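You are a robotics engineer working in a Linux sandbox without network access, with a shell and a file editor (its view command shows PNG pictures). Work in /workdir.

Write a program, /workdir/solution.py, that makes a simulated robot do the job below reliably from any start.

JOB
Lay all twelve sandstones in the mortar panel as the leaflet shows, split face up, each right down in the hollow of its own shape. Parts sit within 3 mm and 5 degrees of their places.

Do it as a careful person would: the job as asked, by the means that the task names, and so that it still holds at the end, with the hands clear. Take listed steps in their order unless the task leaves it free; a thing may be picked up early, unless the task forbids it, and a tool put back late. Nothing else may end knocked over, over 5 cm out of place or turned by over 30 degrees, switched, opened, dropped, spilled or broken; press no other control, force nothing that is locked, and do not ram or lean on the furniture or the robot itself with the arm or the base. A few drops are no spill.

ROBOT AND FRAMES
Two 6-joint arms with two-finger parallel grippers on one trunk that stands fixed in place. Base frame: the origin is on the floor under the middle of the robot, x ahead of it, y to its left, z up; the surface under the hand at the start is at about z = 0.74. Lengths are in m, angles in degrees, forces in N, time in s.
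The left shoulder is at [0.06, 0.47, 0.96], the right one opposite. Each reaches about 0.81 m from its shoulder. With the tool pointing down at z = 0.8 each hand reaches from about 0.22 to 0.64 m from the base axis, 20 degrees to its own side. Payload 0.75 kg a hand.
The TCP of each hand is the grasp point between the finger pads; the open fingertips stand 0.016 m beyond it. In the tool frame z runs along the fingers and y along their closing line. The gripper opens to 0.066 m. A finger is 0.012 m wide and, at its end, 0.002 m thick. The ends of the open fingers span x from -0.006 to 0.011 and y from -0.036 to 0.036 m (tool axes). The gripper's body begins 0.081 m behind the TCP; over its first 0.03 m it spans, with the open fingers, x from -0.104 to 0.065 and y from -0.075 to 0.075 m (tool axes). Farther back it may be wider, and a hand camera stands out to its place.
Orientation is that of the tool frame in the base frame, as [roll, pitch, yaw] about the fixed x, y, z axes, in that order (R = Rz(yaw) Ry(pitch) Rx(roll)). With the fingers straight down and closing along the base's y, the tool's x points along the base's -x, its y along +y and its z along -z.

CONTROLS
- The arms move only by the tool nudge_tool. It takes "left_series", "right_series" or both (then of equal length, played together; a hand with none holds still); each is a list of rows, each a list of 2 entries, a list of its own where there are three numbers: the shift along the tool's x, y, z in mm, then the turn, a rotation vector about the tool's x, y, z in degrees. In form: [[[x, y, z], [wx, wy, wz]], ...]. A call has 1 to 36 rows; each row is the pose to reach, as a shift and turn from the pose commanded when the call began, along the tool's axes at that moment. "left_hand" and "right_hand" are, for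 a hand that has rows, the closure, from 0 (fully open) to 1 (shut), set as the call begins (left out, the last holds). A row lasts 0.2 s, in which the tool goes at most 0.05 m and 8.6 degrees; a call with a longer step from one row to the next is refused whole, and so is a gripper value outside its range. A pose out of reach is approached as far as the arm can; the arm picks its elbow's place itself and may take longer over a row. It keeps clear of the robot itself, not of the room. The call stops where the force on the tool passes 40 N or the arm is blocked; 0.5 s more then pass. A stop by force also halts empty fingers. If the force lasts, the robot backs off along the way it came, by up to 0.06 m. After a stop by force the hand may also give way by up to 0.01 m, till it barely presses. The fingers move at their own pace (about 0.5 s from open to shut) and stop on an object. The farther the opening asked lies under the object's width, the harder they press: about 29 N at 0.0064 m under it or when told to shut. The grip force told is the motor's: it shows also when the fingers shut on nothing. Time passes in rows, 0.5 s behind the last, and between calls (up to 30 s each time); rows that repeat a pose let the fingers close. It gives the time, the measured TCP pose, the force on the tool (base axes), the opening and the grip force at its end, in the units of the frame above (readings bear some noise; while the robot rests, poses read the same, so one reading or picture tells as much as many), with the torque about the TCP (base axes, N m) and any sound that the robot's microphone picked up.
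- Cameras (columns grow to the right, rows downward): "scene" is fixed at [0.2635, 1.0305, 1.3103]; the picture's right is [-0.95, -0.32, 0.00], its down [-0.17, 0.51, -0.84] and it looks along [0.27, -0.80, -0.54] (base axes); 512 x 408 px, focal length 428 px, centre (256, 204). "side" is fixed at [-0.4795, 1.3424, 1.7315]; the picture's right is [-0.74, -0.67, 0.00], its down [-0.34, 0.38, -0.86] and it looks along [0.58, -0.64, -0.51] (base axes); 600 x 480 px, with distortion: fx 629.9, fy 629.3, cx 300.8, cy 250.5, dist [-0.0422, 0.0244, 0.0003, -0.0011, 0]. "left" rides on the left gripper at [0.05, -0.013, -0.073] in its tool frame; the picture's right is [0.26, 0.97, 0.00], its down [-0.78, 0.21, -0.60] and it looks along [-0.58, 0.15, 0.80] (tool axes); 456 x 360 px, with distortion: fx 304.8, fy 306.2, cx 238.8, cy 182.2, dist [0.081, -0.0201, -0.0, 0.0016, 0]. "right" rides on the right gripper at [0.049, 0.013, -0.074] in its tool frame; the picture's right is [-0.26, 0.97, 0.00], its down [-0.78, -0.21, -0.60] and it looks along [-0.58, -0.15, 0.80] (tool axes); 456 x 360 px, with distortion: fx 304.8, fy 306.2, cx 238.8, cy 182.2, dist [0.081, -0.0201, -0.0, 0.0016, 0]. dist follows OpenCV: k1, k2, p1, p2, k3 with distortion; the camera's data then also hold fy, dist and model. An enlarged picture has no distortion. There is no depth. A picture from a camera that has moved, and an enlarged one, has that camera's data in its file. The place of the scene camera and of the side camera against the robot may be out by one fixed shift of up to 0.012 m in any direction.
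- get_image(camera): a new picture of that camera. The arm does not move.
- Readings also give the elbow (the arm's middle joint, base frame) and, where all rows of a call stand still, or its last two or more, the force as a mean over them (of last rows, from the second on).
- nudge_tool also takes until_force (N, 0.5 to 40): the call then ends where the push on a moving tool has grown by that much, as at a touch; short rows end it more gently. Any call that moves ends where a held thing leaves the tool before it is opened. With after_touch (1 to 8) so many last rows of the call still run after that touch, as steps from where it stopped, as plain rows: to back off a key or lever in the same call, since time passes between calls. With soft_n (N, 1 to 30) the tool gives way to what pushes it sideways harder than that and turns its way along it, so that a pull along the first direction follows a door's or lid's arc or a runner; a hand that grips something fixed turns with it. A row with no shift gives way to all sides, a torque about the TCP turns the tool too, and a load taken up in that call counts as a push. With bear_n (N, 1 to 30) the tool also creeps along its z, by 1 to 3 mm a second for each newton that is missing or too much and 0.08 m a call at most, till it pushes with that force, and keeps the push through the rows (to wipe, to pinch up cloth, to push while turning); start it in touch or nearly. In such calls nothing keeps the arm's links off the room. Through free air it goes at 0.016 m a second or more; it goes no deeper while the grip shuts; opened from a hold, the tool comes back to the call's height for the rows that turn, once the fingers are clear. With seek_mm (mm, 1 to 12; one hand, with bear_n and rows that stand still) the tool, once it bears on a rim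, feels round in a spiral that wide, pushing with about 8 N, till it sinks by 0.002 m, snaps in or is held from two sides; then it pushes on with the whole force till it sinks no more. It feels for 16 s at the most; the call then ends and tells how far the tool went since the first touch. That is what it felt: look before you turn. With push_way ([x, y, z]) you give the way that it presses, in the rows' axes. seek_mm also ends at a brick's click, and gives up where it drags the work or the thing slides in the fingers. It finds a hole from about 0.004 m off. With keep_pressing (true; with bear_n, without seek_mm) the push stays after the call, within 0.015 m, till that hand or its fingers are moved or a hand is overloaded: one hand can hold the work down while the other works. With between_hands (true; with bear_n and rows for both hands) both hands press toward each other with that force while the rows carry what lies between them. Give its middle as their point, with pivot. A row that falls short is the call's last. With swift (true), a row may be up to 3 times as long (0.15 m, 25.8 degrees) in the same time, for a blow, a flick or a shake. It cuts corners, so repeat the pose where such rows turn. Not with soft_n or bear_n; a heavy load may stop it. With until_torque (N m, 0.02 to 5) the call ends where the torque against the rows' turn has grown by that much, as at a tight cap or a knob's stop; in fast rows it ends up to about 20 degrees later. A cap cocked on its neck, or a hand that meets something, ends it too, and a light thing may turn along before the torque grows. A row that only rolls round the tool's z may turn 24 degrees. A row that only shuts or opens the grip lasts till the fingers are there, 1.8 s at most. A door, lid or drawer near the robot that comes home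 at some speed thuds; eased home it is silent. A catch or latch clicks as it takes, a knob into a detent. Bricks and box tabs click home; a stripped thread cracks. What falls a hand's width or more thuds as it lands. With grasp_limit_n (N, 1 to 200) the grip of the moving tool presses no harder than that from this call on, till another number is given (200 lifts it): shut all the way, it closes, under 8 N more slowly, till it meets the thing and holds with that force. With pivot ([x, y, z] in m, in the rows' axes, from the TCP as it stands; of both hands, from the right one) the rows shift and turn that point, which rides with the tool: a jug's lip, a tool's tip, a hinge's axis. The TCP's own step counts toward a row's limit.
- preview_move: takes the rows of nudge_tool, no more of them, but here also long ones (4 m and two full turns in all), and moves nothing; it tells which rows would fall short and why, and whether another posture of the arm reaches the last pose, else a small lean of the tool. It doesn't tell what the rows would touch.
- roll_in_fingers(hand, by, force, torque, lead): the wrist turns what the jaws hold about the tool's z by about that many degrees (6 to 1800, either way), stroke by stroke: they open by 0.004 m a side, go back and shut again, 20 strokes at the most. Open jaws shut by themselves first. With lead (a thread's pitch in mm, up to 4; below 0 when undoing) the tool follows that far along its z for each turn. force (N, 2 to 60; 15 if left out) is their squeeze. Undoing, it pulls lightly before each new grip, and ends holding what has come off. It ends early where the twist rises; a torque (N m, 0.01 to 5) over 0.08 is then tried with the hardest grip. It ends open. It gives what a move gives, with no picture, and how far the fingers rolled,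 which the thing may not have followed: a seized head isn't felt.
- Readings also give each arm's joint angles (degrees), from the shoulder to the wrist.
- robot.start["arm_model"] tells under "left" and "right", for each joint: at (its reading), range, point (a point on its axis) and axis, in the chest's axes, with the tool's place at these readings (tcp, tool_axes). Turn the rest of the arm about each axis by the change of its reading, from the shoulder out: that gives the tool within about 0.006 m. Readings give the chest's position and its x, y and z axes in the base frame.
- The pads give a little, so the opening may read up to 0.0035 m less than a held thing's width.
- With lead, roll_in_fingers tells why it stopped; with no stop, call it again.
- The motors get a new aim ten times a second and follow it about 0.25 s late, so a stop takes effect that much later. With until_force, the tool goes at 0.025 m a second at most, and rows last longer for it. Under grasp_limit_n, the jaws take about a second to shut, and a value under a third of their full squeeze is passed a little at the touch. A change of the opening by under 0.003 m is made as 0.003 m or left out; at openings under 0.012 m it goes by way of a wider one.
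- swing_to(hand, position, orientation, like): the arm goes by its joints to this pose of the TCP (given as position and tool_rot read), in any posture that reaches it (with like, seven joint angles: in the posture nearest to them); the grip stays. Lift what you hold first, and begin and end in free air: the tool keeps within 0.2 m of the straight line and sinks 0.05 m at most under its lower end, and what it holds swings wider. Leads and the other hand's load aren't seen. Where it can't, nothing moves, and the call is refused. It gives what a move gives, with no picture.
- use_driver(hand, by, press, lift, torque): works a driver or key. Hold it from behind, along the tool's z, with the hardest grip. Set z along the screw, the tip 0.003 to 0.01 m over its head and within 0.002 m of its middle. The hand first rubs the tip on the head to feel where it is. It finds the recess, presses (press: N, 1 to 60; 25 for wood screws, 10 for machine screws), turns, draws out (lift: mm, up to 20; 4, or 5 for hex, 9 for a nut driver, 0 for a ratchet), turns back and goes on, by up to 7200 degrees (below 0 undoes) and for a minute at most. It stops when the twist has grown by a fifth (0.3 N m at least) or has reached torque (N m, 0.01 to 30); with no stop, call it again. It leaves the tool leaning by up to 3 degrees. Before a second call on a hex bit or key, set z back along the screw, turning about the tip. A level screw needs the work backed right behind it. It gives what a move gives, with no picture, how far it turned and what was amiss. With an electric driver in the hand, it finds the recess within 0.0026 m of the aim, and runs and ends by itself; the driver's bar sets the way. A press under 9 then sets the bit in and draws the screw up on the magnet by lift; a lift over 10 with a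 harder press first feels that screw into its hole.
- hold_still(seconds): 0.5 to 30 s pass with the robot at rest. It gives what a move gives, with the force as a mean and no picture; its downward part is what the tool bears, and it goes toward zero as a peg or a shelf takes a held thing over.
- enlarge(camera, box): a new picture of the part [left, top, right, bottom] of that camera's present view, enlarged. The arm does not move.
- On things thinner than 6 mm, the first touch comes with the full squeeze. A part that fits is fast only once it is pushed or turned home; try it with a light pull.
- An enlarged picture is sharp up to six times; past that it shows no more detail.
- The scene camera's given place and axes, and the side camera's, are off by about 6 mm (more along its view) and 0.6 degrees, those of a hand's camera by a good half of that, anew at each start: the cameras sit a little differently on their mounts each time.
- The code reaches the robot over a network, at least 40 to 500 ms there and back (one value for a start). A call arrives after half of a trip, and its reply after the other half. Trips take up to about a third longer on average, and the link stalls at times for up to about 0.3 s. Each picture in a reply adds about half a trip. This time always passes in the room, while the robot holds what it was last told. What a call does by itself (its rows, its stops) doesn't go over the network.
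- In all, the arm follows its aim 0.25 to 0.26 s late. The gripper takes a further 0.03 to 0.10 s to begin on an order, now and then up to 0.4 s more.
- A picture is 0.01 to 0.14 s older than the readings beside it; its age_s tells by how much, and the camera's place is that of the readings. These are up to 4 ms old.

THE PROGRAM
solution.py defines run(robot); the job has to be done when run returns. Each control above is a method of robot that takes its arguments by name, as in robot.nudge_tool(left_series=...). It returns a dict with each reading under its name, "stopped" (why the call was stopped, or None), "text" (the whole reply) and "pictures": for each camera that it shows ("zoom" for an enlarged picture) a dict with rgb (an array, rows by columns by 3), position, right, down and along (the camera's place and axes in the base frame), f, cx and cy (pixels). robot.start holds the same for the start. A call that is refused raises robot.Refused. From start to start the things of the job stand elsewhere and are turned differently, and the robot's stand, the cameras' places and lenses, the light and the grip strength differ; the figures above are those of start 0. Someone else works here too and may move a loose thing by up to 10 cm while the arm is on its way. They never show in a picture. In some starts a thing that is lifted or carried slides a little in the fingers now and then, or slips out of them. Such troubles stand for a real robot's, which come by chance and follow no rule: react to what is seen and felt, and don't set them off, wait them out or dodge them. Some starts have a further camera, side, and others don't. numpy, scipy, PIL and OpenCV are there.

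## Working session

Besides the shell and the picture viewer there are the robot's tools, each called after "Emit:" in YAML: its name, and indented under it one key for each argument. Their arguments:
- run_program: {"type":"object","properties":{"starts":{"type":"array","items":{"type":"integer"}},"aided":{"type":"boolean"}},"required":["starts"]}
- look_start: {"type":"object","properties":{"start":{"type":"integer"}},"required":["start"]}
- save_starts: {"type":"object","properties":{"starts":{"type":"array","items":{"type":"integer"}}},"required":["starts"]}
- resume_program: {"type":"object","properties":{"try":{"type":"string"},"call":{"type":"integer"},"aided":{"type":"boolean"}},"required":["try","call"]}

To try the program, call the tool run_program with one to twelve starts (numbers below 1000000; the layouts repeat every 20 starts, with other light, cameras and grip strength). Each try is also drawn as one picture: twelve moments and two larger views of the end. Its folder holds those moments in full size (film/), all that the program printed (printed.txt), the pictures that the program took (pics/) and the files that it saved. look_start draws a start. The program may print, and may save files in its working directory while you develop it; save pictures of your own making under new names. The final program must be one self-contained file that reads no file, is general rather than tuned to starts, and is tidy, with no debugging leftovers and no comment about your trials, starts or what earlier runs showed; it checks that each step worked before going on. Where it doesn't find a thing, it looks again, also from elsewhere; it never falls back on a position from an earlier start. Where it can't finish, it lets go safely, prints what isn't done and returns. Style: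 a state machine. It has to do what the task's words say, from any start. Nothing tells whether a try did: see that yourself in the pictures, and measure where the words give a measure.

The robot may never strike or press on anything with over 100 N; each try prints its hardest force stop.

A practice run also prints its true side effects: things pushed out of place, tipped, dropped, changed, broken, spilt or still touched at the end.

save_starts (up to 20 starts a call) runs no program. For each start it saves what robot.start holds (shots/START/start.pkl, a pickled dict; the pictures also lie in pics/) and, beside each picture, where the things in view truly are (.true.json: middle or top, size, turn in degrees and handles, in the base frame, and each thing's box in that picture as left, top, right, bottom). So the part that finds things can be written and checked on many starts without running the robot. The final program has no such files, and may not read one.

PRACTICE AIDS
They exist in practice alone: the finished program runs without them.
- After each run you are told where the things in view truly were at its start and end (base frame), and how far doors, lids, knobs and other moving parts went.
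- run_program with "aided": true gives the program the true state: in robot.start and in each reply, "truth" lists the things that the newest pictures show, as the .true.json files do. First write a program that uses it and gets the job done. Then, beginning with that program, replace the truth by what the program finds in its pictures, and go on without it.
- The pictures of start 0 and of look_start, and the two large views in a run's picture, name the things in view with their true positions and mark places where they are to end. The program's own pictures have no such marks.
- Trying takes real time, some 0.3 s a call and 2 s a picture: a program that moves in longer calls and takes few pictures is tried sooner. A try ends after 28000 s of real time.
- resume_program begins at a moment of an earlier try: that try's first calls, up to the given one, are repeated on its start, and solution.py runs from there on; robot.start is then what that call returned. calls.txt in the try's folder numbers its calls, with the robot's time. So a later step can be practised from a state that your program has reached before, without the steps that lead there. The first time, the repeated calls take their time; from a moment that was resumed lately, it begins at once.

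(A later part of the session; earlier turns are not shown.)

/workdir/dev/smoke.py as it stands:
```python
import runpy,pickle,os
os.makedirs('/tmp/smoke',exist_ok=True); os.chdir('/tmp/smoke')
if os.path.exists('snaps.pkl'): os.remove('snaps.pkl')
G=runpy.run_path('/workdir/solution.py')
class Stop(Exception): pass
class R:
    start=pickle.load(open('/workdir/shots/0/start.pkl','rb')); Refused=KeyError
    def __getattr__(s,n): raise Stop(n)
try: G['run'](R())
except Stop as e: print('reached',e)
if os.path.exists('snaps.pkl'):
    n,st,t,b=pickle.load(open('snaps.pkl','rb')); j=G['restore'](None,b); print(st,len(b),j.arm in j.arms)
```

```bash
cd /workdir; cat src/a_geometry.py src/b_kinematics.py src/e_table.py
```

```text
"""Lay twelve sandstones in the mortar panel, in the order and places of the leaflet.

Panel and stones are located by fitting their drawings to the edges in the pictures.  The
panel is also the target on which the arms and hand cameras are calibrated.  A state machine
(class Job) fetches, lays and checks one stone after the other.
Lengths are in m and angles in degrees unless a name says otherwise; poses are 4x4 matrices.
"""
import collections
import copy
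import functools
import itertools

import cv2
import numpy as np
from scipy.ndimage import gaussian_filter1d
from scipy.optimize import least_squares
from scipy.spatial.transform import Rotation

# ---------------------------------------------------------------------------------------------
# Poses
# ---------------------------------------------------------------------------------------------

X, Y, Z = np.eye(3)
inv, norm = np.linalg.inv, np.linalg.norm


def pose(R=None, p=(0.0, 0.0, 0.0)):
    T = np.eye(4)
    if R is not None:
        T[:3, :3] = R
    T[:3, 3] = p
    return T


def shift(x=0.0, y=0.0, z=0.0):
    return pose(p=(x, y, z))


def rot(axis, angle):
    return cv2.Rodrigues(np.radians(angle) * axis)[0]


def turn(axis, angle):
    return pose(rot(axis, angle))


def twist_pose(v):
    """Pose of a rotation vector (rad) followed by a shift."""
    return pose(cv2.Rodrigues(np.asarray(v[:3], float))[0], v[3:])


def pose_twist(T):
    return np.r_[Rotation.from_matrix(T[:3, :3]).as_rotvec(), T[:3, 3]]


def apply(T, points):
    return np.asarray(points) @ T[:3, :3].T + T[:3, 3]


def unit(v):
    return v / np.maximum(norm(v, axis=-1, keepdims=True), 1e-12)


def wrap(angle):
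    return (angle + 180.0) % 360.0 - 180.0


def yaw_of(T):
    return np.degrees(np.arctan2(T[1, 0] - T[0, 1], T[0, 0] + T[1, 1]))


def tilt_of(T):
    return np.degrees(np.arccos(np.clip(T[2, 2], -1.0, 1.0)))


def flat(x, y, z, yaw):
    return pose(rot(Z, yaw), (x, y, z))


def levelled(T, z=None):
    return flat(T[0, 3], T[1, 3], T[2, 3] if z is None else z, yaw_of(T))


def raised(T, height):
    return shift(z=height) @ T


def about(point, T):
    """The motion T carried out about a point instead of the origin."""
    return shift(*point) @ T @ shift(*-np.asarray(point))


def weights(turn_deg, shift_m):
    """Information matrix of a pose, from the spread of its turns and shifts."""
    spread = np.r_[np.radians(np.broadcast_to(turn_deg, 3)), np.broadcast_to(shift_m, 3)]
    return np.diag(spread ** -2.0)


def inward_normals(outline):
    along = unit(np.roll(outline, -1, 0) - outline)
    return np.c_[-along[:, 1], along[:, 0]]


def inset(outline, by):
    """Convex, counter-clockwise outline with every side moved inward."""
    n = inward_normals(outline)
    m = np.roll(n, 1, 0)
    return outline + by * (n + m) / (1.0 + (n * m).sum(1))[:, None]


def at_height(outline, z):
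    return np.c_[outline, np.full(len(outline), z)]


def rectangle(half_x, half_y):
    return np.array([[-half_x, -half_y], [half_x, -half_y], [half_x, half_y], [-half_x, half_y]])


# ---------------------------------------------------------------------------------------------
# The panel and its stones, as the leaflet draws them
# ---------------------------------------------------------------------------------------------
# Panel frame: origin in the middle of the plane of the mortar ribs, label on the -y side.
# Stone frame: origin in the centre of the underside, axes as the panel's once it is laid.

TABLE_Z = 0.74
BOARD_HEIGHT = 0.012
PANEL_HEIGHT = 0.026
RIB_Z = TABLE_Z + PANEL_HEIGHT
HOLLOW_DEPTH = 0.013
PANEL_OUTLINE = rectangle(0.176, 0.1025)
FIELD = rectangle(0.162, 0.0885)
HALF_RIB, HALF_JOINT, SPLIT_RISE = 0.003, 0.006, 0.0006
BED_JOINTS_MM = (88.5, 29.5, -20.5, -88.5)
CROSS_JOINTS_MM = (  # per row: x of each joint at the row's upper and lower side
    ((-71.6, -84.2), (-14.8, 2.9), (106.4, 90.2)),
    ((-100.9, -85.1), (22.0, 6.2), (69.1, 87.3)),
    ((-52.4, -69.4), (-4.2, 10.3), (94.2, 82.0)))
LEAFLET_ROWS = (  # steps 2 to 4: colour and thickness (mm) of each stone
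    (("brown", 26), ("yellow", 24), ("beige", 25), ("orange", 26)),
    (("beige", 25), ("red", 26), ("yellow", 24), ("cream", 25)),
    (("orange", 24), ("cream", 25), ("brown", 26), ("yellow", 24)))
TINTS = {  # log of red over green, green over blue and brightness, against the grey of the ribs
    "brown": (0.18, 0.22, -0.59), "yellow": (0.14, 0.48, -0.18), "beige": (0.09, 0.21, -0.2),
    "orange": (0.31, 0.42, -0.4), "red": (0.4, 0.19, -0.52), "cream": (0.04, 0.145, 0.02)}


class Edges:
    """Points along the straight edges of a drawing, with the edges' directions."""

    def __init__(self):
        self.points, self.along = np.zeros((0, 3)), np.zeros((0, 3))
        self.faces, self.kind = np.zeros((0, 2, 3)), np.zeros(0, int)

    def add(self, a, b, faces, kind, spacing):
        """faces: the outward normals of the two faces that meet in the edge."""
        count = max(2, int(round(norm(b - a) / spacing)))
        t = (np.arange(count)[:, None] + 0.75) / (count + 0.5)
        self.points = np.r_[self.points, a + t * (b - a)]
        self.along = np.r_[self.along, np.tile(unit(b - a), (count, 1))]
        self.faces = np.r_[self.faces, np.tile(faces, (count, 1, 1))]
        self.kind = np.r_[self.kind, np.full(count, kind)]


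RIB_EDGE, FRAME_EDGE, TOP_EDGE, FOOT_EDGE, CORNER_EDGE, FINGER_EDGE = range(6)


class Prism:
    """Upright convex body over an outline."""

    def __init__(self, outline, low, high):
        self.outline = outline
        self.foot, self.top = at_height(outline, low), at_height(outline, high)
        self.corners = np.r_[self.foot, self.top]
        self.sides = -at_height(inward_normals(outline), 0.0)
        self.planes = np.r_[self.sides, [Z, -Z]]
        self.offsets = np.r_[(self.sides * self.foot).sum(1), high, -low]

    def distance(self, T, points):
        """About how far the points lie outside the body at pose T (negative: inside)."""
        return (apply(inv(T), points) @ self.planes.T - self.offsets).max(-1)

    def moved_by(self, change):
        """How far a change of the body's pose moves its corners, at most."""
        return norm(apply(change, self.corners) - self.corners, axis=1).max()

    def hides(self, T, eye, points, margin):
        """Which points the body at pose T hides from the eye."""
        to_body = inv(T)
        eye = apply(to_body, eye)
        rate = (apply(to_body, points) - eye) @ self.planes.T
        rate[abs(rate) < 1e-9] = 1e-9
        t = (self.offsets + margin - self.planes @ eye) / rate
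        enter = np.where(rate < 0, t, 0.0).max(1)
        leave = np.where(rate > 0, t, 1.0).min(1)
        return enter < np.minimum(leave, 1.0)


class Stone(Prism):
    def __init__(self, row, column, cell, colour, thickness):
        outline = inset(cell, HALF_JOINT)
        moments = cv2.moments(np.float32(outline * 1000))
        centre = np.array([moments["m10"], moments["m01"]]) / moments["m00"] / 1000
        self.row, self.colour, self.height = row, colour, thickness
        self.name = f"{colour} stone (row {row + 1}, place {column + 1})"
        super().__init__(outline - centre, 0.0, self.height)
        self.seat = shift(*centre, -HOLLOW_DEPTH)
        self.hollow = inset(cell, HALF_RIB)
        self.width = np.ptp(outline[:, 1])
        self.mid_y = (self.outline[:, 1].min() + self.outline[:, 1].max()) / 2
        self.radius = norm(self.outline, axis=1).max()
        self.mass = 2300.0 * moments["m00"] * 1e-6 * thickness
        self.face = at_height(np.concatenate([self.outline * share for share in (0.2, 0.45, 0.7)]), thickness)
        self.edges = Edges()
        for k, side in enumerate(self.sides):
            n = (k + 1) % 4
            self.edges.add(self.top[k], self.top[n], (side, Z), TOP_EDGE, 0.005)
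            self.edges.add(self.foot[k], self.foot[n], (side, -Z), FOOT_EDGE, 0.005)
            self.edges.add(self.foot[n], self.top[n], (side, self.sides[n]), CORNER_EDGE, 0.005)


def draw_stones():
    stones = []
    for row, (joints, kinds) in enumerate(zip(CROSS_JOINTS_MM, LEAFLET_ROWS)):
        upper, lower = BED_JOINTS_MM[row:row + 2]
        ends = [(FIELD[0, 0] * 1000,) * 2, *joints, (FIELD[1, 0] * 1000,) * 2]
        for column, (colour, thickness) in enumerate(kinds):
            left, right = ends[column:column + 2]
            cell = [[left[1], lower], [right[1], lower], [right[0], upper], [left[0], upper]]
            stones.append(Stone(row, column, np.array(cell) / 1000, colour, thickness / 1000 + SPLIT_RISE))
    return stones


STONES = draw_stones()


class Panel(Prism):
    def __init__(self):
        super().__init__(PANEL_OUTLINE, -PANEL_HEIGHT, 0.0)
        self.edges = Edges()
        for stone in STONES:
            rim = at_height(stone.hollow, 0.0)
            for k, wall in enumerate(at_height(inward_normals(stone.hollow), 0.0)):
                self.edges.add(rim[k], rim[(k + 1) % 4], (wall, Z), RIB_EDGE, 0.008)
        border = at_height(inset(FIELD, -0.0008), 0.0)
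        for k, side in enumerate(self.sides):
            n = (k + 1) % 4
            self.edges.add(border[n], border[k], (Z, Z), RIB_EDGE, 0.008)
            self.edges.add(self.top[k], self.top[n], (side, Z), FRAME_EDGE, 0.008)
            self.edges.add(self.foot[k], self.foot[n], (side, -Z), FOOT_EDGE, 0.012)


PANEL = Panel()


def over_panel(panel, point, margin=0.005):
    return PANEL.distance(panel, [[*point[:2], RIB_Z]])[0] < margin


# ---------------------------------------------------------------------------------------------
# Kinematics
# ---------------------------------------------------------------------------------------------
# Joint vectors hold the six joints that move, signed as on the right arm.

SHOULDER = {"left": np.array([0.0597, 0.4702, 0.9605]), "right": np.array([0.0597, -0.4702, 0.9605])}
UPPER_ARM, FOREARM, HAND = np.array([0.06, 0.0, 0.3]), 0.3, 0.2
JOINT_SIGNS = {"left": np.array([-1, 1, 1, -1, 1, -1]), "right": np.ones(6)}
JOINT_LOW = np.array([-120.0, -60.0, 18.0, -120.0, 12.0, -172.0])
JOINT_HIGH = np.array([120.0, 68.5, 150.0, 120.0, 123.0, 172.0])
HAND_TO_TOOL = np.array([[0.0, 0.0, 1.0], [0.0, 1.0, 0.0], [-1.0, 0.0, 0.0]])
FINGERS_DOWN = pose(np.diag([-1.0, 1.0, -1.0]))


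def chain(side, q):
    """Tool pose, and a point on and the direction of every joint's axis."""
    R1 = rot(Z, q[0])
    R2 = R1 @ rot(Y, q[1])
    R3 = R2 @ rot(Y, q[2] - 90.0)
    R4 = R3 @ rot(X, q[3])
    R5 = R4 @ rot(Y, q[4])
    elbow = SHOULDER[side] + R2 @ UPPER_ARM
    wrist = elbow + FOREARM * R3[:, 0]
    tool = pose(R5 @ rot(X, q[5]) @ HAND_TO_TOOL, wrist + HAND * R5[:, 0])
    points = np.array([SHOULDER[side], SHOULDER[side], elbow, wrist, wrist, wrist])
    return tool, points, np.array([Z, R1[:, 1], R1[:, 1], R3[:, 0], R4[:, 1], R5[:, 0]])


def forward(side, q):
    return chain(side, q)[0]


def inverse(side, T):
    """Joints, elbow up, for a tool pose; None if the arm is too short."""
    wrist = T[:3, 3] - HAND * T[:3, 2] - SHOULDER[side]
    upper, reach = norm(UPPER_ARM), norm(wrist)
    if not 0.1 < reach < upper + FOREARM:
        return None
    crank = np.arctan2(UPPER_ARM[0], UPPER_ARM[2])
    rise = np.arccos((upper ** 2 + reach ** 2 - FOREARM ** 2) / (2 * upper * reach))
    bend = np.arccos((reach ** 2 - upper ** 2 - FOREARM ** 2) / (2 * upper * FOREARM))
    q = np.degrees([np.arctan2(wrist[1], wrist[0]),
                    np.arctan2(norm(wrist[:2]), wrist[2]) - rise - crank, bend + crank])
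    M = (rot(Z, q[0]) @ rot(Y, q[1] + q[2] - 90.0)).T @ T[:3, :3] @ HAND_TO_TOOL.T
    return np.r_[q, np.degrees([np.arctan2(M[1, 0], -M[2, 0]), np.arccos(np.clip(M[0, 0], -1, 1)),
                                np.arctan2(M[0, 1], M[0, 2])])]


def within_limits(q, margin=0.0):
    return q is not None and (q > JOINT_LOW + margin).all() and (q < JOINT_HIGH - margin).all()


def hand_pose(point, yaw=0.0, pitch=0.0):
    """Fingers down, camera looking toward yaw; with pitch the fingers lean that way too."""
    return pose(rot(Z, yaw) @ rot(Y, -pitch), point) @ FINGERS_DOWN


def gravity_torque(side, q, load):
    """Torque (N m) that the arm's weight and a load (kg) in the hand put on each joint."""
    tool, points, axes = chain(side, q)
    masses = ((0.8, (points[1] + points[2]) / 2, 2), (0.8, (points[2] + points[3]) / 2, 3),
              (1.0, (points[3] + tool[:3, 3]) / 2, 6), (load, tool[:3, 3], 6))
    return sum((np.cross(centre - points, -9.81 * mass * Z) * axes).sum(1) * (np.arange(6) < joints)
               for mass, centre, joints in masses)


def path_coordinates(side, q):
    """Wrist x and y, tool height, spin about the vertical (unwrapped) and lean of the hand."""
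    tool, points, _ = chain(side, q)
    upright = tool @ FINGERS_DOWN
    rough = q[0] - q[5] - q[3] * np.sin(np.radians(q[1] + q[2] - 90.0))
    spin = rough + wrap(yaw_of(upright) - rough)
    return np.r_[points[3, :2], tool[2, 3], spin, pose_twist(turn(Z, -spin) @ upright)[:2]]


def path_joints(side, coordinates):
    x, y, z, spin, *lean = coordinates
    T = turn(Z, spin) @ twist_pose([*lean, 0, 0, 0, 0]) @ FINGERS_DOWN
    T[:3, 3] = x + HAND * T[0, 2], y + HAND * T[1, 2], z
    return inverse(side, T)


def joint_path(side, start, goal, shares, bow=0.0):
    """Joints on a way that keeps a held stone level.  The wrist goes straight, or bows back."""
    a, b = path_coordinates(side, start), path_coordinates(side, goal)
    back = np.r_[bow * unit(SHOULDER[side][:2] - (a[:2] + b[:2]) / 2), np.zeros(4)]
    path = [path_joints(side, a + s * (b - a) + 4.0 * s * (1.0 - s) * back) for s in shares]
    if all(within_limits(q, -2.5) for q in path) and abs(np.diff([start, *path], axis=0)).max() < 35.0:
        return path
    raised = np.array([0.0, -100.0 * bow, 0.0, 0.0, 0.0, 0.0])
    return [start + s * (goal - start) + 4.0 * s * (1.0 - s) * raised for s in shares]


# The hand frame has the tool's axes and its origin midway between the fingertips.
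FINGERTIPS = np.array([0.0025, 0.0, 0.0136])
FULL_OPENING = 0.066


def finger_section(back):
    """Corners of a finger so far behind its tip; y runs outward from its inner face."""
    return np.array([[x, y, -back] for x in (0.0047 + 0.24 * back, -0.0047 - 0.326 * back)
                     for y in (0.083 * back, 0.0018 + 0.312 * back)])


def both_fingers(points, opening):
    return [(points + [0.0, opening / 2, 0.0]) * [1, way, 1] for way in (-1, 1)]


def lattice(low, high, step):
    axes = [np.linspace(a, b, int(np.ceil((b - a) / step)) + 1) for a, b in zip(low, high)]
    return np.stack(np.meshgrid(*axes), -1).reshape(-1, len(axes))


FINGER = np.concatenate([np.r_[section, (section[:2] + section[2:]) / 2] for section in
                         map(finger_section, (0.0, 0.004, 0.008, 0.013, 0.02, 0.03, 0.045, 0.068))])
HAND_BODY = np.r_[lattice((-0.107, -0.075, -0.125), (0.063, 0.075, -0.095), 0.03),   # gripper
                  lattice((0.035, -0.025, -0.095), (0.06, 0.025, -0.082), 0.03)]     # camera


class OpenFingers:
    """The edges of the open fingers that their camera sees against the background."""

    def __init__(self):
        self.edges = Edges()
        for tip, root in zip(both_fingers(finger_section(0.0), FULL_OPENING),
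                             both_fingers(finger_section(0.03), FULL_OPENING)):
            for a, b in ((tip[0], tip[2]), (tip[1], root[1]), (tip[2], root[2])):
                self.edges.add(a, b, (-Z, -Z), FINGER_EDGE, 0.003)


# ---------------------------------------------------------------------------------------------
# What is on the table
# ---------------------------------------------------------------------------------------------

BOARD_Z = TABLE_Z + BOARD_HEIGHT
TRAVEL_Z, CARRY_Z = 0.83, 0.808    # lowest point of the hand on its way, empty and with a stone
WORK_CORNER, WORK_SIZE, WORK_CELL = np.array([0.2, -0.45]), np.array([0.6, 1.25]), 0.005


class Table:
    """Where the panel and the stones were last seen, and where the table top is bare."""

    def __init__(self):
        self.panel, self.loose, self.laid = None, {}, []
        self.bare = None

    def stones(self, without=None):
        """Stones with their poses."""
        stones = [*self.loose.items(), *((stone, self.panel @ stone.seat) for stone in self.laid)]
        return [(stone, T) for stone, T in stones if stone is not without]

    def bodies(self, without=None):
        return [] if self.panel is None else [(PANEL, self.panel), *self.stones(without)]

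    def room_to_surroundings(self, points, leaflet=0.3):
        """Distance from the robot's stand and from the leaflet, which leans behind the panel."""
        x, y, z = points.T
        beside = -np.inf if self.panel is None else abs(y - self.panel[1, 3]) - leaflet
        return min(np.maximum(x - 0.2, z - 0.845).min(), np.maximum(0.7 + 0.5 * (z - TABLE_Z) - x, beside).min())

    def floor(self, stone):
        """Height of the board's top; lower if this loose stone is seen lower than the table's."""
        if stone not in self.loose:
            return BOARD_Z
        return min(apply(self.loose[stone], stone.foot)[:, 2].min() + BOARD_HEIGHT, BOARD_Z)

    def room(self, points, without=None):
        """How far the nearest of the points is from anything that they should not touch."""
        middle, spread = points.mean(0), norm(np.ptp(points, axis=0))
        gaps = [body.distance(T, points).min() - 0.001 * (body is not PANEL) for body, T in self.bodies(without)
                if body is PANEL or norm(T[:3, 3] - middle) < spread + 0.07]
        return min(points[:, 2].min() - self.floor(without), self.room_to_surroundings(points), *gaps)

    def fits_hand(self, T, opening, without=None):
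        """Whether the hand, opened so far, touches nothing at this pose."""
        return (self.room(apply(T, np.concatenate(both_fingers(FINGER, opening))), without) > 0.001
                and self.room(apply(T, HAND_BODY), without) > 0.008)

    def could_lie_at(self, point):
        """Whether the middle of a loose stone's underside could be at this point."""
        x, y, z = abs(apply(inv(self.panel), point) - [0.0, 0.0, -PANEL_HEIGHT])
        in_frame = z < PANEL_HEIGHT - 0.006 and -0.025 < max([x, y] - PANEL_OUTLINE[2]) < 0.01
        in_stone = any(norm(apply(self.panel, stone.seat[:3, 3]) - point) < 0.022 for stone in self.laid)
        return self.room_to_surroundings(point[None], leaflet=0.18) > -0.02 and not in_frame and not in_stone

    def note(self, stone, T):
        """A loose stone has been seen at pose T, so no other lies there."""
        self.loose = {other: U for other, U in self.loose.items() if norm(U[:3, 3] - T[:3, 3]) > 0.03}
        self.loose[stone] = levelled(T) if tilt_of(T) < 3.5 else T

    def is_seated(self, stone, T):
        """Whether a stone at pose T is right down in its hollow."""
        error = inv(self.panel @ stone.seat) @ T
        moved = apply(error, stone.top) - stone.top
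        return moved[:, 2].max() < 0.004 and norm(moved[:, :2].mean(0)) < 0.003 and abs(yaw_of(error)) < 4.5

    def map_bare(self, views):
        """Note for each cell of the work area how far the bare table top reaches round it."""
        maps = [view.from_above(WORK_CORNER, WORK_SIZE, TABLE_Z, WORK_CELL) for view in views]
        hues = np.array([-np.diff(image - view.grey) for (image, _), view in zip(maps, views)])
        known = np.array([known for _, known in maps])
        wooden = known & (norm(hues - np.median(hues[known], axis=0), axis=-1) < 0.15)
        bare = np.pad(np.uint8(wooden.sum(0) > 0.6 * known.sum(0)), 1)
        self.bare = WORK_CELL * cv2.distanceTransform(cv2.medianBlur(bare, 3), cv2.DIST_L2, 5)[1:-1, 1:-1]

    def bare_round(self, points):
        cells = np.rint((points[:, :2] - WORK_CORNER) / WORK_CELL).astype(int)
        columns, rows = np.clip(cells, 0, np.array(self.bare.shape[::-1]) - 1).T
        return self.bare[rows, columns]

    def free_spots(self, stone):
        """Places on the bare table where this stone could lie any way round."""
        spots = at_height(lattice(WORK_CORNER, WORK_CORNER + WORK_SIZE, 0.025), TABLE_Z + 0.02)
        free = self.bare_round(spots) > stone.radius + 0.012
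        for body, T in self.bodies(without=stone):
            free &= body.distance(T, spots) > stone.radius + 0.02
        return spots[free, :2]


def viewpoint(arm, table, point, distance, unlike, stale):
    """A pose from which an arm's camera sees a point well.

    It looks from another side than the pose unlike, and keeps away from the stale poses.
    """
    options = []
    for yaw in range(-180, 180, 20):
        for pitch in (-48, -38, -28, -18, -8, 2, 12, 22):
            for far in (1.0, 1.25, 1.5):
                T = arm.pose_to_see(point, yaw, pitch, far * distance)
                cost = arm.strain(T) + min(((pitch + 12) / 18) ** 2, 1.2 if pitch < 0 else 9.0) + 5.0 * (far - 1.0)
                if cost < np.inf and T[2, 3] > TRAVEL_Z:
                    cost += abs(arm.joints_for(T) - arm.q).max() / 150
                    cost += sum(1.0 for U in stale if norm(U - T) < 0.6)
                    if unlike is not None:
                        cost += 5.0 * max(0.0, unlike[:2, 0] @ T[:2, 0])
                    options.append((cost, T))
    options.sort(key=lambda option: option[0])
    return next((T for _, T in options if table.room(apply(T, HAND_BODY)) > 0.03), None)
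```

```bash
cd /workdir; cat src/d_arm.py; cat dev/mk.sh; cat dev/t_relax.py
```

```text
# ---------------------------------------------------------------------------------------------
# The arms
# ---------------------------------------------------------------------------------------------

SAG = np.array([0.0, 0.136, 0.135, 0.6, 0.5, 0.0])         # degrees that a joint yields per N m
FRICTION = np.array([0.25, 0.8, 0.52, 0.1, 0.1, 0.35])     # degrees by which it trails its aim
FAST, CARRY, SLOW, CREEP = 0.035, 0.018, 0.005, 0.002      # tool travel per row
LEAST_ROOM = np.array([3.0, 1.0, 8.0, 3.0, 3.0, 3.0])     # degrees to a joint's limit in any plan
AMPLE_ROOM = np.array([10.0, 8.0, 22.0, 50.0, 20.0, 15.0])
FULL_VIEW = (0, 0, 456, 360)


class Interrupted(Exception):
    """A move ended before its last row."""


class Arm:
    """One arm with its gripper and camera.

    The joints read a constant offset from where they are, and come to rest short of their aim
    by sag and friction.  Poses given to and by this class are true ones; it aims past the goal.
    """

    def __init__(self, robot, side):
        self.robot, self.side = robot, side
        self.offsets, self.mount_error, self.tips = np.zeros(6), np.eye(4), shift(*FINGERTIPS)
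        self.trim = {-1: np.zeros(6), 1: np.zeros(6)}
        self.load, self.aim, self.grey = 0.0, None, None
        self.home = hand_pose((0.33, SHOULDER[side][1], 0.98))
        self.read(robot.start)
        self.mount = inv(self.told) @ View(robot.start["pictures"][side]).told

    def read(self, reply):
        side = self.side
        self.q = np.delete(reply[side + "_joint angles"], 2) * JOINT_SIGNS[side]
        axes = Rotation.from_euler("xyz", reply[side + "_tool_rot"], degrees=True).as_matrix()
        self.told = pose(axes, reply[side + "_position"])
        self.opening = reply[side + "_opening"]
        self.reply = reply

    @property
    def hand(self):
        side, q = self.side, self.q
        return forward(side, q + self.offsets) @ inv(forward(side, q)) @ self.told @ self.tips

    def hand_at(self, q):
        return forward(self.side, q + self.offsets) @ self.tips

    def joints_for(self, T):
        """Joint readings at which the hand has this pose; None if there are none."""
        q = inverse(self.side, T @ inv(self.tips))
        return None if q is None else q - self.offsets

    def strain(self, *poses, slack=False):
        """0 if the arm takes these poses with ease, more near its limits, infinite beyond."""
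        worst = 0.0
        for T in poses:
            q = self.joints_for(T)
            if not within_limits(q, 0.0 if slack else LEAST_ROOM):
                return np.inf
            room = np.minimum(q - JOINT_LOW, JOINT_HIGH - q)
            worst = max(worst, 3.0 * (np.maximum(1.0 - room / AMPLE_ROOM, 0.0) ** 2).sum())
        return worst

    def swing(self, T):
        """Go to a pose in free air; this also tells where the motors' aim is."""
        q = self.joints_for(T)
        aim = q - SAG * gravity_torque(self.side, q, self.load)
        target = forward(self.side, aim)
        angles = Rotation.from_matrix(target[:3, :3]).as_euler("xyz", degrees=True)
        like = np.insert(aim * JOINT_SIGNS[self.side], 2, 0.0)
        self.read(self.robot.swing_to(hand=self.side, position=target[:3, 3].tolist(),
                                      orientation=angles.tolist(), like=like.tolist()))
        self.aim = aim

    def send(self, aims, **options):
        """Play these aims for the joints, one a row."""
        poses = [forward(self.side, q) for q in (self.aim, *aims)]
        rows = []
        for a, b in zip(poses, poses[1:]):
            step = pose_twist(inv(a) @ b)
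            parts = int(max(norm(step[:3]) / 0.145, norm(step[3:]) / 0.048)) + 1
            rows += [a @ twist_pose(step * (k + 1) / parts) for k in range(parts)]
        for first in range(0, len(rows), 36):
            origin = rows[first - 1] if first else poses[0]
            steps = [pose_twist(inv(origin) @ T) for T in rows[first:first + 36]]
            series = [[(1000 * s[3:]).tolist(), np.degrees(s[:3]).tolist()] for s in steps]
            self.read(self.robot.nudge_tool(**{self.side + "_series": series}, **options))
            short = [key for key in self.reply if "out of reach" in key]
            if self.reply["stopped"] or short:
                note('   reply', self.reply['text'][:600].replace('\n', ' | '), 'aims', aims[-1], 'q', self.q) #dbg
                self.aim = self.q.copy()
                raise Interrupted(self.reply["stopped"] or short[0])
        self.aim = aims[-1]

    def follow(self, path, least=0.1):
        """Lead the joints along a path; returns the way that each of them turned last."""
        at, aim, aims, heading = self.q.copy(), self.aim.copy(), [], np.zeros(6)
        for q in path:
            moving = abs(q - at) > least
            heading[moving], at[moving] = np.sign(q - at)[moving], q[moving]
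            trim = np.where(heading > 0, self.trim[1], self.trim[-1])
            lag = SAG * gravity_torque(self.side, q, self.load) - heading * FRICTION + trim
            aim = np.where(moving, q - lag, aim)
            aims.append(aim)
        self.send(aims + aims[-1:])
        return heading

    def way_to(self, T, shares, bow=0.0):
        goal = self.joints_for(T)
        if not within_limits(goal, -1.5):
            note('   goal', goal, T[:3, 3] * 1000) #dbg
            raise Interrupted("out of reach")
        return joint_path(self.side, self.q, goal, shares, bow)

    def go(self, T, pace=FAST, bow=0.0, learn=False):
        """Move to a pose, easing in and out; with learn, note by how much each joint missed."""
        rough = [forward(self.side, q) for q in self.way_to(T, np.linspace(0.0, 1.0, 21), bow)]
        steps = np.array([pose_twist(inv(a) @ b) for a, b in zip(rough, rough[1:])])
        length = np.maximum(norm(steps[:, 3:], axis=1), 0.2 * norm(steps[:, :3], axis=1)).sum()
        s = np.linspace(0.0, 1.0, int(1.3 * length / pace) + 4)[1:]
        path = self.way_to(T, s - 0.7 * np.sin(2 * np.pi * s) / (2 * np.pi), bow)
        heading = self.follow(path)
        if learn:
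            for way, trim in self.trim.items():
                trim += np.where(heading == way, np.clip(0.5 * (self.q - path[-1]), -0.2, 0.2), 0.0)
                np.clip(trim, -0.8, 0.8, out=trim)

    def is_at(self, T, tolerance):
        """Whether the hand is within tolerance of a pose; it may be twice as far off in height."""
        hand = self.hand
        return (norm((hand[:3, 3] - T[:3, 3]) * [1.0, 1.0, 0.45]) < tolerance
                and np.degrees(norm(pose_twist(inv(hand) @ T)[:3])) < 750.0 * tolerance)

    def settle(self, T, tolerance=0.0011, tries=5):
        """Move to a pose in free air and correct until the hand is there."""
        for _ in range(tries):
            if self.is_at(T, tolerance):
                break
            self.go(T, SLOW, learn=True)

    def lift_clear(self, height):
        """After a stop: raise the hand by its shoulder joint, and find the motors' aim again."""
        rise = max(height - self.hand[2, 3], 0.0)
        if self.strain(raised(self.hand, rise), slack=True) < np.inf:
            self.go(raised(self.hand, rise), CARRY)
        else:
            self.follow([self.q - [0.0, 100.0 * rise * share, 0.0, 0.0, 0.0, 0.0] for share in (0.25, 0.5, 0.75, 1.0)])
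        self.swing(self.hand_at(np.clip(self.q, JOINT_LOW, JOINT_HIGH)))

    def grip(self, opening, rows=4):
        closure = float(np.clip(1.0 - opening / FULL_OPENING, 0.0, 1.0))
        self.send([self.aim] * rows, **{self.side + "_hand": closure})

    def camera_at(self, q, told):
        """True pose of the camera, from the joint readings and the pose that was told for it."""
        return forward(self.side, q + self.offsets) @ self.mount_error @ inv(forward(self.side, q)) @ told

    def look(self):
        view = View(self.robot.enlarge(camera=self.side, box=list(FULL_VIEW))["pictures"]["zoom"])
        view.arm, view.q, view.opening = self, self.q, self.opening
        self.place_view(view)
        return view

    def place_view(self, view, margin=0.0015):
        """Give a view the true poses of its camera and the hand, and blank out the fingers."""
        view.camera, view.grey = self.camera_at(view.q, view.told), self.grey
        view.hand = view.camera @ inv(self.mount) @ inv(self.mount_error) @ self.tips
        view.clear[:] = 1
        for part in both_fingers(FINGER, view.opening):
            hull = cv2.convexHull(np.int32(np.clip(view.project(apply(view.hand, part)), -9999, 9999)))
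            cv2.fillConvexPoly(view.clear, hull, 0)
            cv2.polylines(view.clear, [hull], True, 0, int(2 * margin * view.f / 0.09) + 1)

    def find_fingers(self, views):
        """Locate the fingertips in some of this camera's views; whether that worked."""
        in_hand = [copy.copy(view) for view in views]
        for view in in_hand:
            view.camera, view.clear = self.mount_error @ self.mount, np.ones_like(view.clear)
        fit = Fit(OpenFingers(), in_hand, shift(*FINGERTIPS), weights(0.2, 0.006), (0.008, 0.005, 0.003, 0.0015))
        self.tips = shift(*fit.pose[:3, 3])
        return fit.support > 0.4

    def find_grey(self, sightings):
        """Take the colour of the mortar ribs as this camera's neutral grey."""
        ribs = np.concatenate([at_height(inset(stone.hollow, -HALF_RIB), 0.0) for stone in STONES])
        self.grey = np.median(np.concatenate([view.colours(apply(fit.pose, ribs)) for view, fit in sightings]), 0)

    def pose_to_see(self, point, yaw, pitch, distance):
        """A tool pose from which the camera sees the point clear of the open fingers."""
        T = hand_pose((0.0, 0.0, 0.0), yaw, pitch)
        sight = self.mount[:3, 3] - FINGERTIPS + distance * unit(self.mount[:3, :3] @ [0.0, -0.1, 1.0])
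        T[:3, 3] = point - T[:3, :3] @ sight
        return T


OFFSET_SPREAD = np.array([0.8, 0.8, 0.8, 2.0, 2.0, 3.5])
MOUNT_SPREAD = np.array([0.005, 0.005, 0.005, 0.004, 0.004, 0.004])


def calibrate(arms, sightings, panel):
    """Fit the joint offsets, the camera mounts and the panel's place to views of the panel.

    sightings: pairs of a view and the panel's Fit in it.  Returns the panel's pose and those
    sightings that agree with the result.
    """
    floor = inv(weights(0.1, 0.0006))
    seen = [(view, inv(view.camera) @ fit.pose,
             np.linalg.cholesky(inv(inv(fit.info + weights(10.0, 0.1)) + floor)).T) for view, fit in sightings]

    def adopt(x):
        for arm, values in zip(arms, x[3:].reshape(-1, 12)):
            arm.offsets, arm.mount_error = values[:6] * OFFSET_SPREAD, twist_pose(values[6:] * MOUNT_SPREAD)
        return panel @ flat(0.02 * x[0], 0.02 * x[1], 0.0, 2.0 * x[2])

    def errors(x):
        to_panel = inv(adopt(x))
        return np.reshape([scale @ pose_twist(to_panel @ view.arm.camera_at(view.q, view.told) @ relative)
                           for view, relative, scale in seen], (-1, 6))

    x, sightings = np.zeros(3 + 12 * len(arms)), list(sightings)
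    while seen:
        x = least_squares(lambda x: np.r_[errors(x).ravel(), x], x, loss="soft_l1", f_scale=2.0, max_nfev=30).x
        misfit = norm(errors(x), axis=1) / np.sqrt(6)
        note('   misfit', misfit) #dbg
        if misfit.max() < 2.0:
            break
        del seen[misfit.argmax()], sightings[misfit.argmax()]
    return adopt(x), sightings


def calibration_poses(arm, panel, count):
    """Poses high over the panel that differ as much as possible in every joint."""
    random = np.random.default_rng(0)
    poses, joints = [], []
    for _ in range(4000):
        T = arm.pose_to_see(panel[:3, 3] + [*random.uniform(-0.05, 0.05, 2), 0.0], random.uniform(-180, 180),
                            random.uniform(-30, 25), random.uniform(0.22, 0.48))
        q = arm.joints_for(T)
        if 0.865 < T[2, 3] < 1.04 and 0.28 < T[0, 3] < 0.58 and within_limits(q, 6.0) and q[2] < 125 and q[4] > 25:
            poses.append(T)
            joints.append(q / [15.0, 20.0, 25.0, 25.0, 25.0, 60.0])
    if not poses:
        return []
    joints = np.array(joints)
    chosen = [int(norm(joints - joints.mean(0), axis=1).argmin())]
    while len(chosen) < min(count, len(poses)):
        chosen.append(int(norm(joints[:, None] - joints[chosen], axis=2).min(1).argmax()))
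    return [poses[k] for k in chosen[:1] + sorted(chosen[1:], key=lambda k: joints[k, 5])]


#!/bin/bash
# mk.sh [probe.py]: practice build with logging;  mk.sh final: clean build
cd /workdir
if [ "$1" == final ]; then cat src/*.py | grep -v '#dbg$' | sed 's/ as trouble:/:/' > solution.py
else (cat src/*.py; cat dev/dbg.py; [ -n "$1" ] && cat $1) > solution.py; fi
python -c "import solution"
import sys,glob,re,io,contextlib
opts=sys.argv[1]
import builtins
_open=open
def popen(f,*a,**k):
    if isinstance(f,str) and f.startswith('/workdir/src/'):
        s=_open(f).read()
        if 'A' in opts: s=s.replace('120.0, 68.5,','120.0, 70.0,')
        if 'B' in opts: s=s.replace('40, 44, 48)','40, 44, 48, 52, 55)')
        if 'C' in opts: s=s.replace('.max() + 0.012, stone.outline[[1, 2], 0].min() - 0.012','.max() + 0.005, stone.outline[[1, 2], 0].min() - 0.005').replace('np.arange(-4, 5)','np.arange(-6, 7)')
        if 'D' in opts: s=s.replace('without) > 0.008)','without) > 0.003)')
        if 'E' in opts: s=s.replace('if body is PANEL or norm(T[:3, 3] - middle) < spread + 0.07]','if body is PANEL]')
        if 'F' in opts: s=s.replace('return min(apply(self.loose[stone], stone.foot)[:, 2].min() + BOARD_HEIGHT, BOARD_Z)','return apply(self.loose[stone], stone.foot)[:, 2].min()')
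        if 'G' in opts: s=s.replace('0.7 + 0.5 * (z - TABLE_Z) - x','0.9 - x')
        if 'H' in opts: s=s.replace('if cost < 5.0 and all','if cost < 9.0 and all')
        return io.StringIO(s)
    return _open(f,*a,**k)
builtins.open=popen
from t_moved import *
rng=np.random.default_rng(1); b=io.StringIO()
with contextlib.redirect_stdout(b):
    for n in range(60): trial(n%20,int(rng.choice([0])),rng)
_open('/tmp/relax_%s.txt'%opts,'w').write(b.getvalue())
L=b.getvalue().splitlines(); F=sorted(int(re.search(r' r (\d+)',l)[1]) for l in L if 'FAIL' in l); print(opts,len(F),F)
```

```bash
cd /workdir; cat dev/t_moved.py; cat /tmp/relax_A.txt | cut -c1-200
```

```text
from t_plan import *
cv2.setNumThreads(1)
def world(i):
    tb,tr=layout(i); b=tr.get('second stone board',dict(centre=[.53,-.155],yaw=-90))
    B=Prism(rectangle(.128,.143),0,.012); boards=[flat(*b['centre'][:2],TABLE_Z,b['yaw'])]
    left=np.array([tb.loose[s][:2,3] for s in STONES if tb.loose[s][1,3]>tb.panel[1,3]]); boards.append(flat(*(left.min(0)+left.max(0))/2,TABLE_Z,-90))
    n=np.rint(WORK_SIZE/WORK_CELL).astype(int); xs,ys=np.meshgrid(np.arange(n[0]),np.arange(n[1])); P=at_height(WORK_CORNER+WORK_CELL*np.c_[xs.ravel(),ys.ravel()],TABLE_Z+.005)
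    bare=(PANEL.distance(tb.panel,P)>0.005)&(P[:,0]>.23)&~((P[:,0]>.70)&(abs(P[:,1]-tb.panel[1,3])<.21))&(P[:,1]>boards[0][1,3]-.15)
    for T in boards: bare&=B.distance(T,P)>0.003
    tb.bare=WORK_CELL*cv2.distanceTransform(np.pad(np.uint8(bare.reshape(xs.shape)),1),cv2.DIST_L2,5)[1:-1,1:-1]
    return tb,lambda p:BOARD_Z if any(B.distance(T,[[p[0],p[1],.745]])[0]<0 for T in boards) else TABLE_Z
def trial(i,k,rng):
    tb,height=world(i); st=STONES[k]
    for j in range(k): del tb.loose[STONES[j]]; tb.laid.append(STONES[j])
    T0=tb.loose[st]
    for _ in range(100):
        a=rng.uniform(0,360); p=T0[:3,3]+rng.uniform(.06,.09)*rot(Z,a)@X; T=flat(p[0],p[1],height(p),yaw_of(T0))
        pts=apply(T,np.concatenate([np.linspace(a,b,8) for a,b in zip(st.top,np.roll(st.top,-1,0))])-.015*Z)
        if all(b.distance(U,pts).min()>.004 for b,U in tb.bodies(st)) and tb.room_to_surroundings(pts,.21)>0: break
    else: return
    dz=rng.uniform(-.004,.003); tb.loose[st]=raised(T,dz); pushes=[]; log=''
    r0=min(bearing(a,p)[1] for a in A)
    while True:
        pp=plan_pick(A,tb,st,DETOUR_COST); P=tb.loose[st]; arm=min(A,key=lambda a:norm(SHOULDER[a.side]-P[:3,3]))
        if (pp is None or pp[1].cost>PUSH_COST and len(pushes)<2) and len(pushes)<8:
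            s=plan_push(arm,tb,st,pushes)
            if s: pushes.append(s[0][0]); E=s[1]; tb.loose[st]=levelled(E,height(E[:3,3])+dz); log+=' push->%d,%d,%d'%(E[0,3]*1000,E[1,3]*1000,yaw_of(E)); continue
        break
    res='FAIL' if pp is None else '%s %s %.0f'%(pp[0].side[0],desc(pp[1]),pp[1].cost)
    if pp and pp[1] not in grips(st,True):
        pp[0].q=pp[0].joints_for(raised(P@pp[1].hand,.03)); del tb.loose[st]
        d=plan_set_down(pp[0],A,tb,st,inv(pp[1].square)); res+=' NOSPOT' if d is None else ' t%d'%tilt_of(d)
    print(i,k,'%d,%d,%d yaw %d r %d'%(*(T[:3,3]*1000),yaw_of(T),r0*1000),log,'=>',res,flush=True)
if __name__=='__main__':
    seed=int(sys.argv[1]); rng=np.random.default_rng(seed)
    for n in range(int(sys.argv[2])): trial(n%20,int(rng.choice(eval(sys.argv[3]))),rng)
0 0 690,-44,740 yaw 166 r 761  => FAIL
1 0 722,-124,740 yaw 98 r 747  => FAIL
2 0 653,-32,752 yaw 59 r 737  push->660,-21,48 => FAIL
3 0 645,-18,740 yaw -24 r 739  => FAIL
4 0 748,-145,740 yaw 2 r 761  => FAIL
5 0 619,-9,752 yaw -83 r 724  => l p48 a-6 s24 r0 12 t0
6 0 614,-161,752 yaw -176 r 635  => r p-16 a0 0 t0
7 0 725,-174,740 yaw -130 r 728  => r p40 a12 s-24 r0 12 t0
8 0 597,-134,752 yaw 6 r 633  => r p-16 a0 0 t10
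9 0 706,-74,740 yaw 40 r 758  => FAIL
10 0 628,-11,740 yaw -29 r 730  => l p48 a-12 5 t0
11 0 690,-89,740 yaw 28 r 737  => r p44 a-12 5 t0
12 0 701,-156,740 yaw -8 r 714  => r p48 a-6 s8 r0 7 t0
13 0 697,-65,740 yaw -83 r 755  => FAIL
14 0 715,-232,740 yaw -89 r 697  => FAIL
15 0 628,-49,740 yaw -88 r 707  => FAIL
16 0 598,-152,752 yaw -86 r 625  => r p-16 a0 s0 r6 3 t10
17 0 716,-131,740 yaw -125 r 739  => r p40 a19 s-24 r0 14 t0
18 0 660,94,740 yaw -107 r 708  => FAIL
19 0 605,-190,752 yaw -80 r 613  => r p-24 a0 1 t0
0 0 703,-115,740 yaw 166 r 734  => r p48 a18 s24 r0 15 t0
1 0 701,-108,740 yaw 98 r 736  => FAIL
2 0 655,-43,752 yaw 59 r 732  push->663,-33,48 => r p44 a-18 6 t0
3 0 624,-37,740 yaw -24 r 711  => FAIL
4 0 750,-140,740 yaw 2 r 765  => FAIL
5 0 680,-17,740 yaw -83 r 768  => FAIL
6 0 654,-75,740 yaw -176 r 714  => r p35 a18 s8 r0 7 t0
7 0 616,-103,752 yaw -130 r 666  => r p-24 a0 1 t10
8 0 588,-93,752 yaw 6 r 649  => r p24 a0 1 t10
9 0 688,-101,740 yaw 40 r 728  => r p44 a0 s-8 r-6 9 t0
10 0 685,-81,740 yaw -29 r 736  => FAIL
11 0 609,5,740 yaw 28 r 720  => r p35 a-24 7 t0
12 0 712,-104,740 yaw -8 r 748  => r p48 a-24 s24 r0 17 t0
13 0 611,7,740 yaw -83 r 720  push->620,9,-67 push->608,0,-33 => l p40 a-6 3 t0
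14 0 702,-230,740 yaw -89 r 685  push->717,-233,-122 => r p35 a12 s-8 r0 6 t0
15 0 639,-57,740 yaw -88 r 711  => FAIL
16 0 686,-78,740 yaw -86 r 738  => FAIL
17 0 590,-161,752 yaw -125 r 613  => r p-8 a0 0 t10
18 0 640,108,740 yaw -107 r 684  push->653,161,-73 => l p40 a-6 3 t0
19 0 604,-178,752 yaw -80 r 617  => r p-24 a6 1 t0
0 0 698,-95,740 yaw 166 r 740  => FAIL
1 0 726,-162,740 yaw 98 r 734  => FAIL
2 0 657,-38,752 yaw 59 r 737  push->664,-27,48 => r p44 a-24 8 t0
3 0 597,-140,752 yaw -24 r 630  => r p-24 a0 1 t0
4 0 653,-64,752 yaw 2 r 719  => r p44 a-6 s8 r0 6 t0
5 0 701,-57,740 yaw -83 r 762  => FAIL
6 0 739,-147,740 yaw -176 r 752  => FAIL
7 0 608,-106,752 yaw -130 r 658  => r p24 a0 1 t10
8 0 632,-94,752 yaw 6 r 684  => r p-30 a-6 2 t0
9 0 707,-96,740 yaw 40 r 747  => FAIL
10 0 659,-36,752 yaw -29 r 740  => FAIL
11 0 679,-126,740 yaw 28 r 708  => r p35 a-6 2 t0
12 0 714,-146,740 yaw -8 r 730  => r p48 a-6 s16 r0 10 t0
13 0 674,-29,740 yaw -83 r 755  => FAIL
14 0 757,-139,740 yaw -89 r 772  => FAIL
15 0 695,-173,740 yaw -88 r 701  => FAIL
16 0 653,-39,752 yaw -86 r 733  => FAIL
17 0 726,-151,740 yaw -125 r 738  => r p40 a18 s-24 r6 16 t0
18 0 657,71,752 yaw -107 r 718  push->662,24,-55 => l p48 a-24 9 t0
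19 0 685,-87,740 yaw -80 r 733  => FAIL
```

View /workdir/start0/pics/000_scene.png

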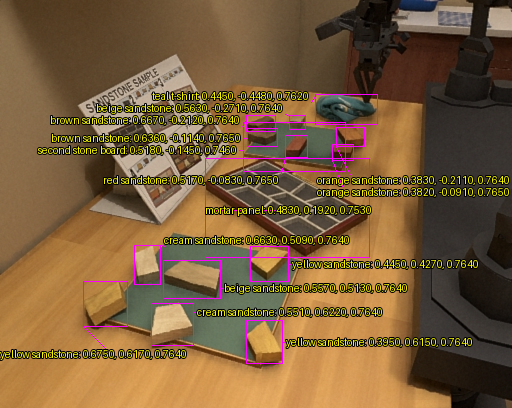

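```bash
cd /workdir; cat dev/moves.py; python dev/moves.py 008 009 010 011 012 013 014 015 2>&1 | tail -50; dev/mk.sh; python dev/smoke.py 2>&1 | tail -5
```

```text
import sys,glob,os; sys.path.insert(0,'/workdir/dev')
from lib import *
for d in sorted(sum((glob.glob(f'/workdir/runs/{p}_*') for p in sys.argv[1:]),[])):
    run=os.path.basename(d); S=states(run); tr=truth(int(run[9:])%20); done=set(); lastk=None
    for s in S:
        for l in s['lines']:
            if l.startswith('shut') or l.startswith('push'): done.add(s['k'])
            if l.startswith('found') and s['name'] in('inspect','search'):
                n=nums(l); k=int(n[0])
                if k in done or k not in tr: continue
                c=np.array(tr[k]['centre'][:2])*1000; dd=n[2:4]-c
                if norm(dd)>18:
                    done.add(k); r=min(norm(n[2:4]-1000*SHOULDER[a][:2]) for a in SHOULDER)
                    print(run,'t',s['t'],'cur',s['k'],'stone',k,c,'by',dd.round(),'|%.0f|'%norm(dd),'r %.0f'%r,'z',n[4],'dyaw %.0f'%wrap(n[5]-tr[k]['yaw']),'tilt',n[6])
Traceback (most recent call last):
  File "/workdir/dev/moves.py", line 4, in <module>
    run=os.path.basename(d); S=states(run); tr=truth(int(run[9:])%20); done=set(); lastk=None
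                               ~~~~~~^^^^^
  File "/workdir/dev/lib.py", line 49, in states
    else: out[-1]['lines'].append(l.strip())
          ~~~^^^^
IndexError: list index out of range
reached swing_to
start 1170 True
```

```bash
cd /workdir; ls runs | cut -c1-3 | uniq -c | tr '\n' ' '; python dev/moves.py 009 010 011 012 013 014 015 2>&1 | tail -50
```

```text
      1 002       1 003       4 004       2 005       1 006       1 007      10 008       1 009       2 010      10 011       3 012       2 013       3 014       8 015       1 016 Traceback (most recent call last):
  File "/workdir/dev/moves.py", line 4, in <module>
    run=os.path.basename(d); S=states(run); tr=truth(int(run[9:])%20); done=set(); lastk=None
                               ~~~~~~^^^^^
  File "/workdir/dev/lib.py", line 45, in states
    for l in open(f'/workdir/runs/{run}/notes.txt'):
             ~~~~^^^^^^^^^^^^^^^^^^^^^^^^^^^^^^^^^^
FileNotFoundError: [Errno 2] No such file or directory: '/workdir/runs/009_start18/notes.txt'
```

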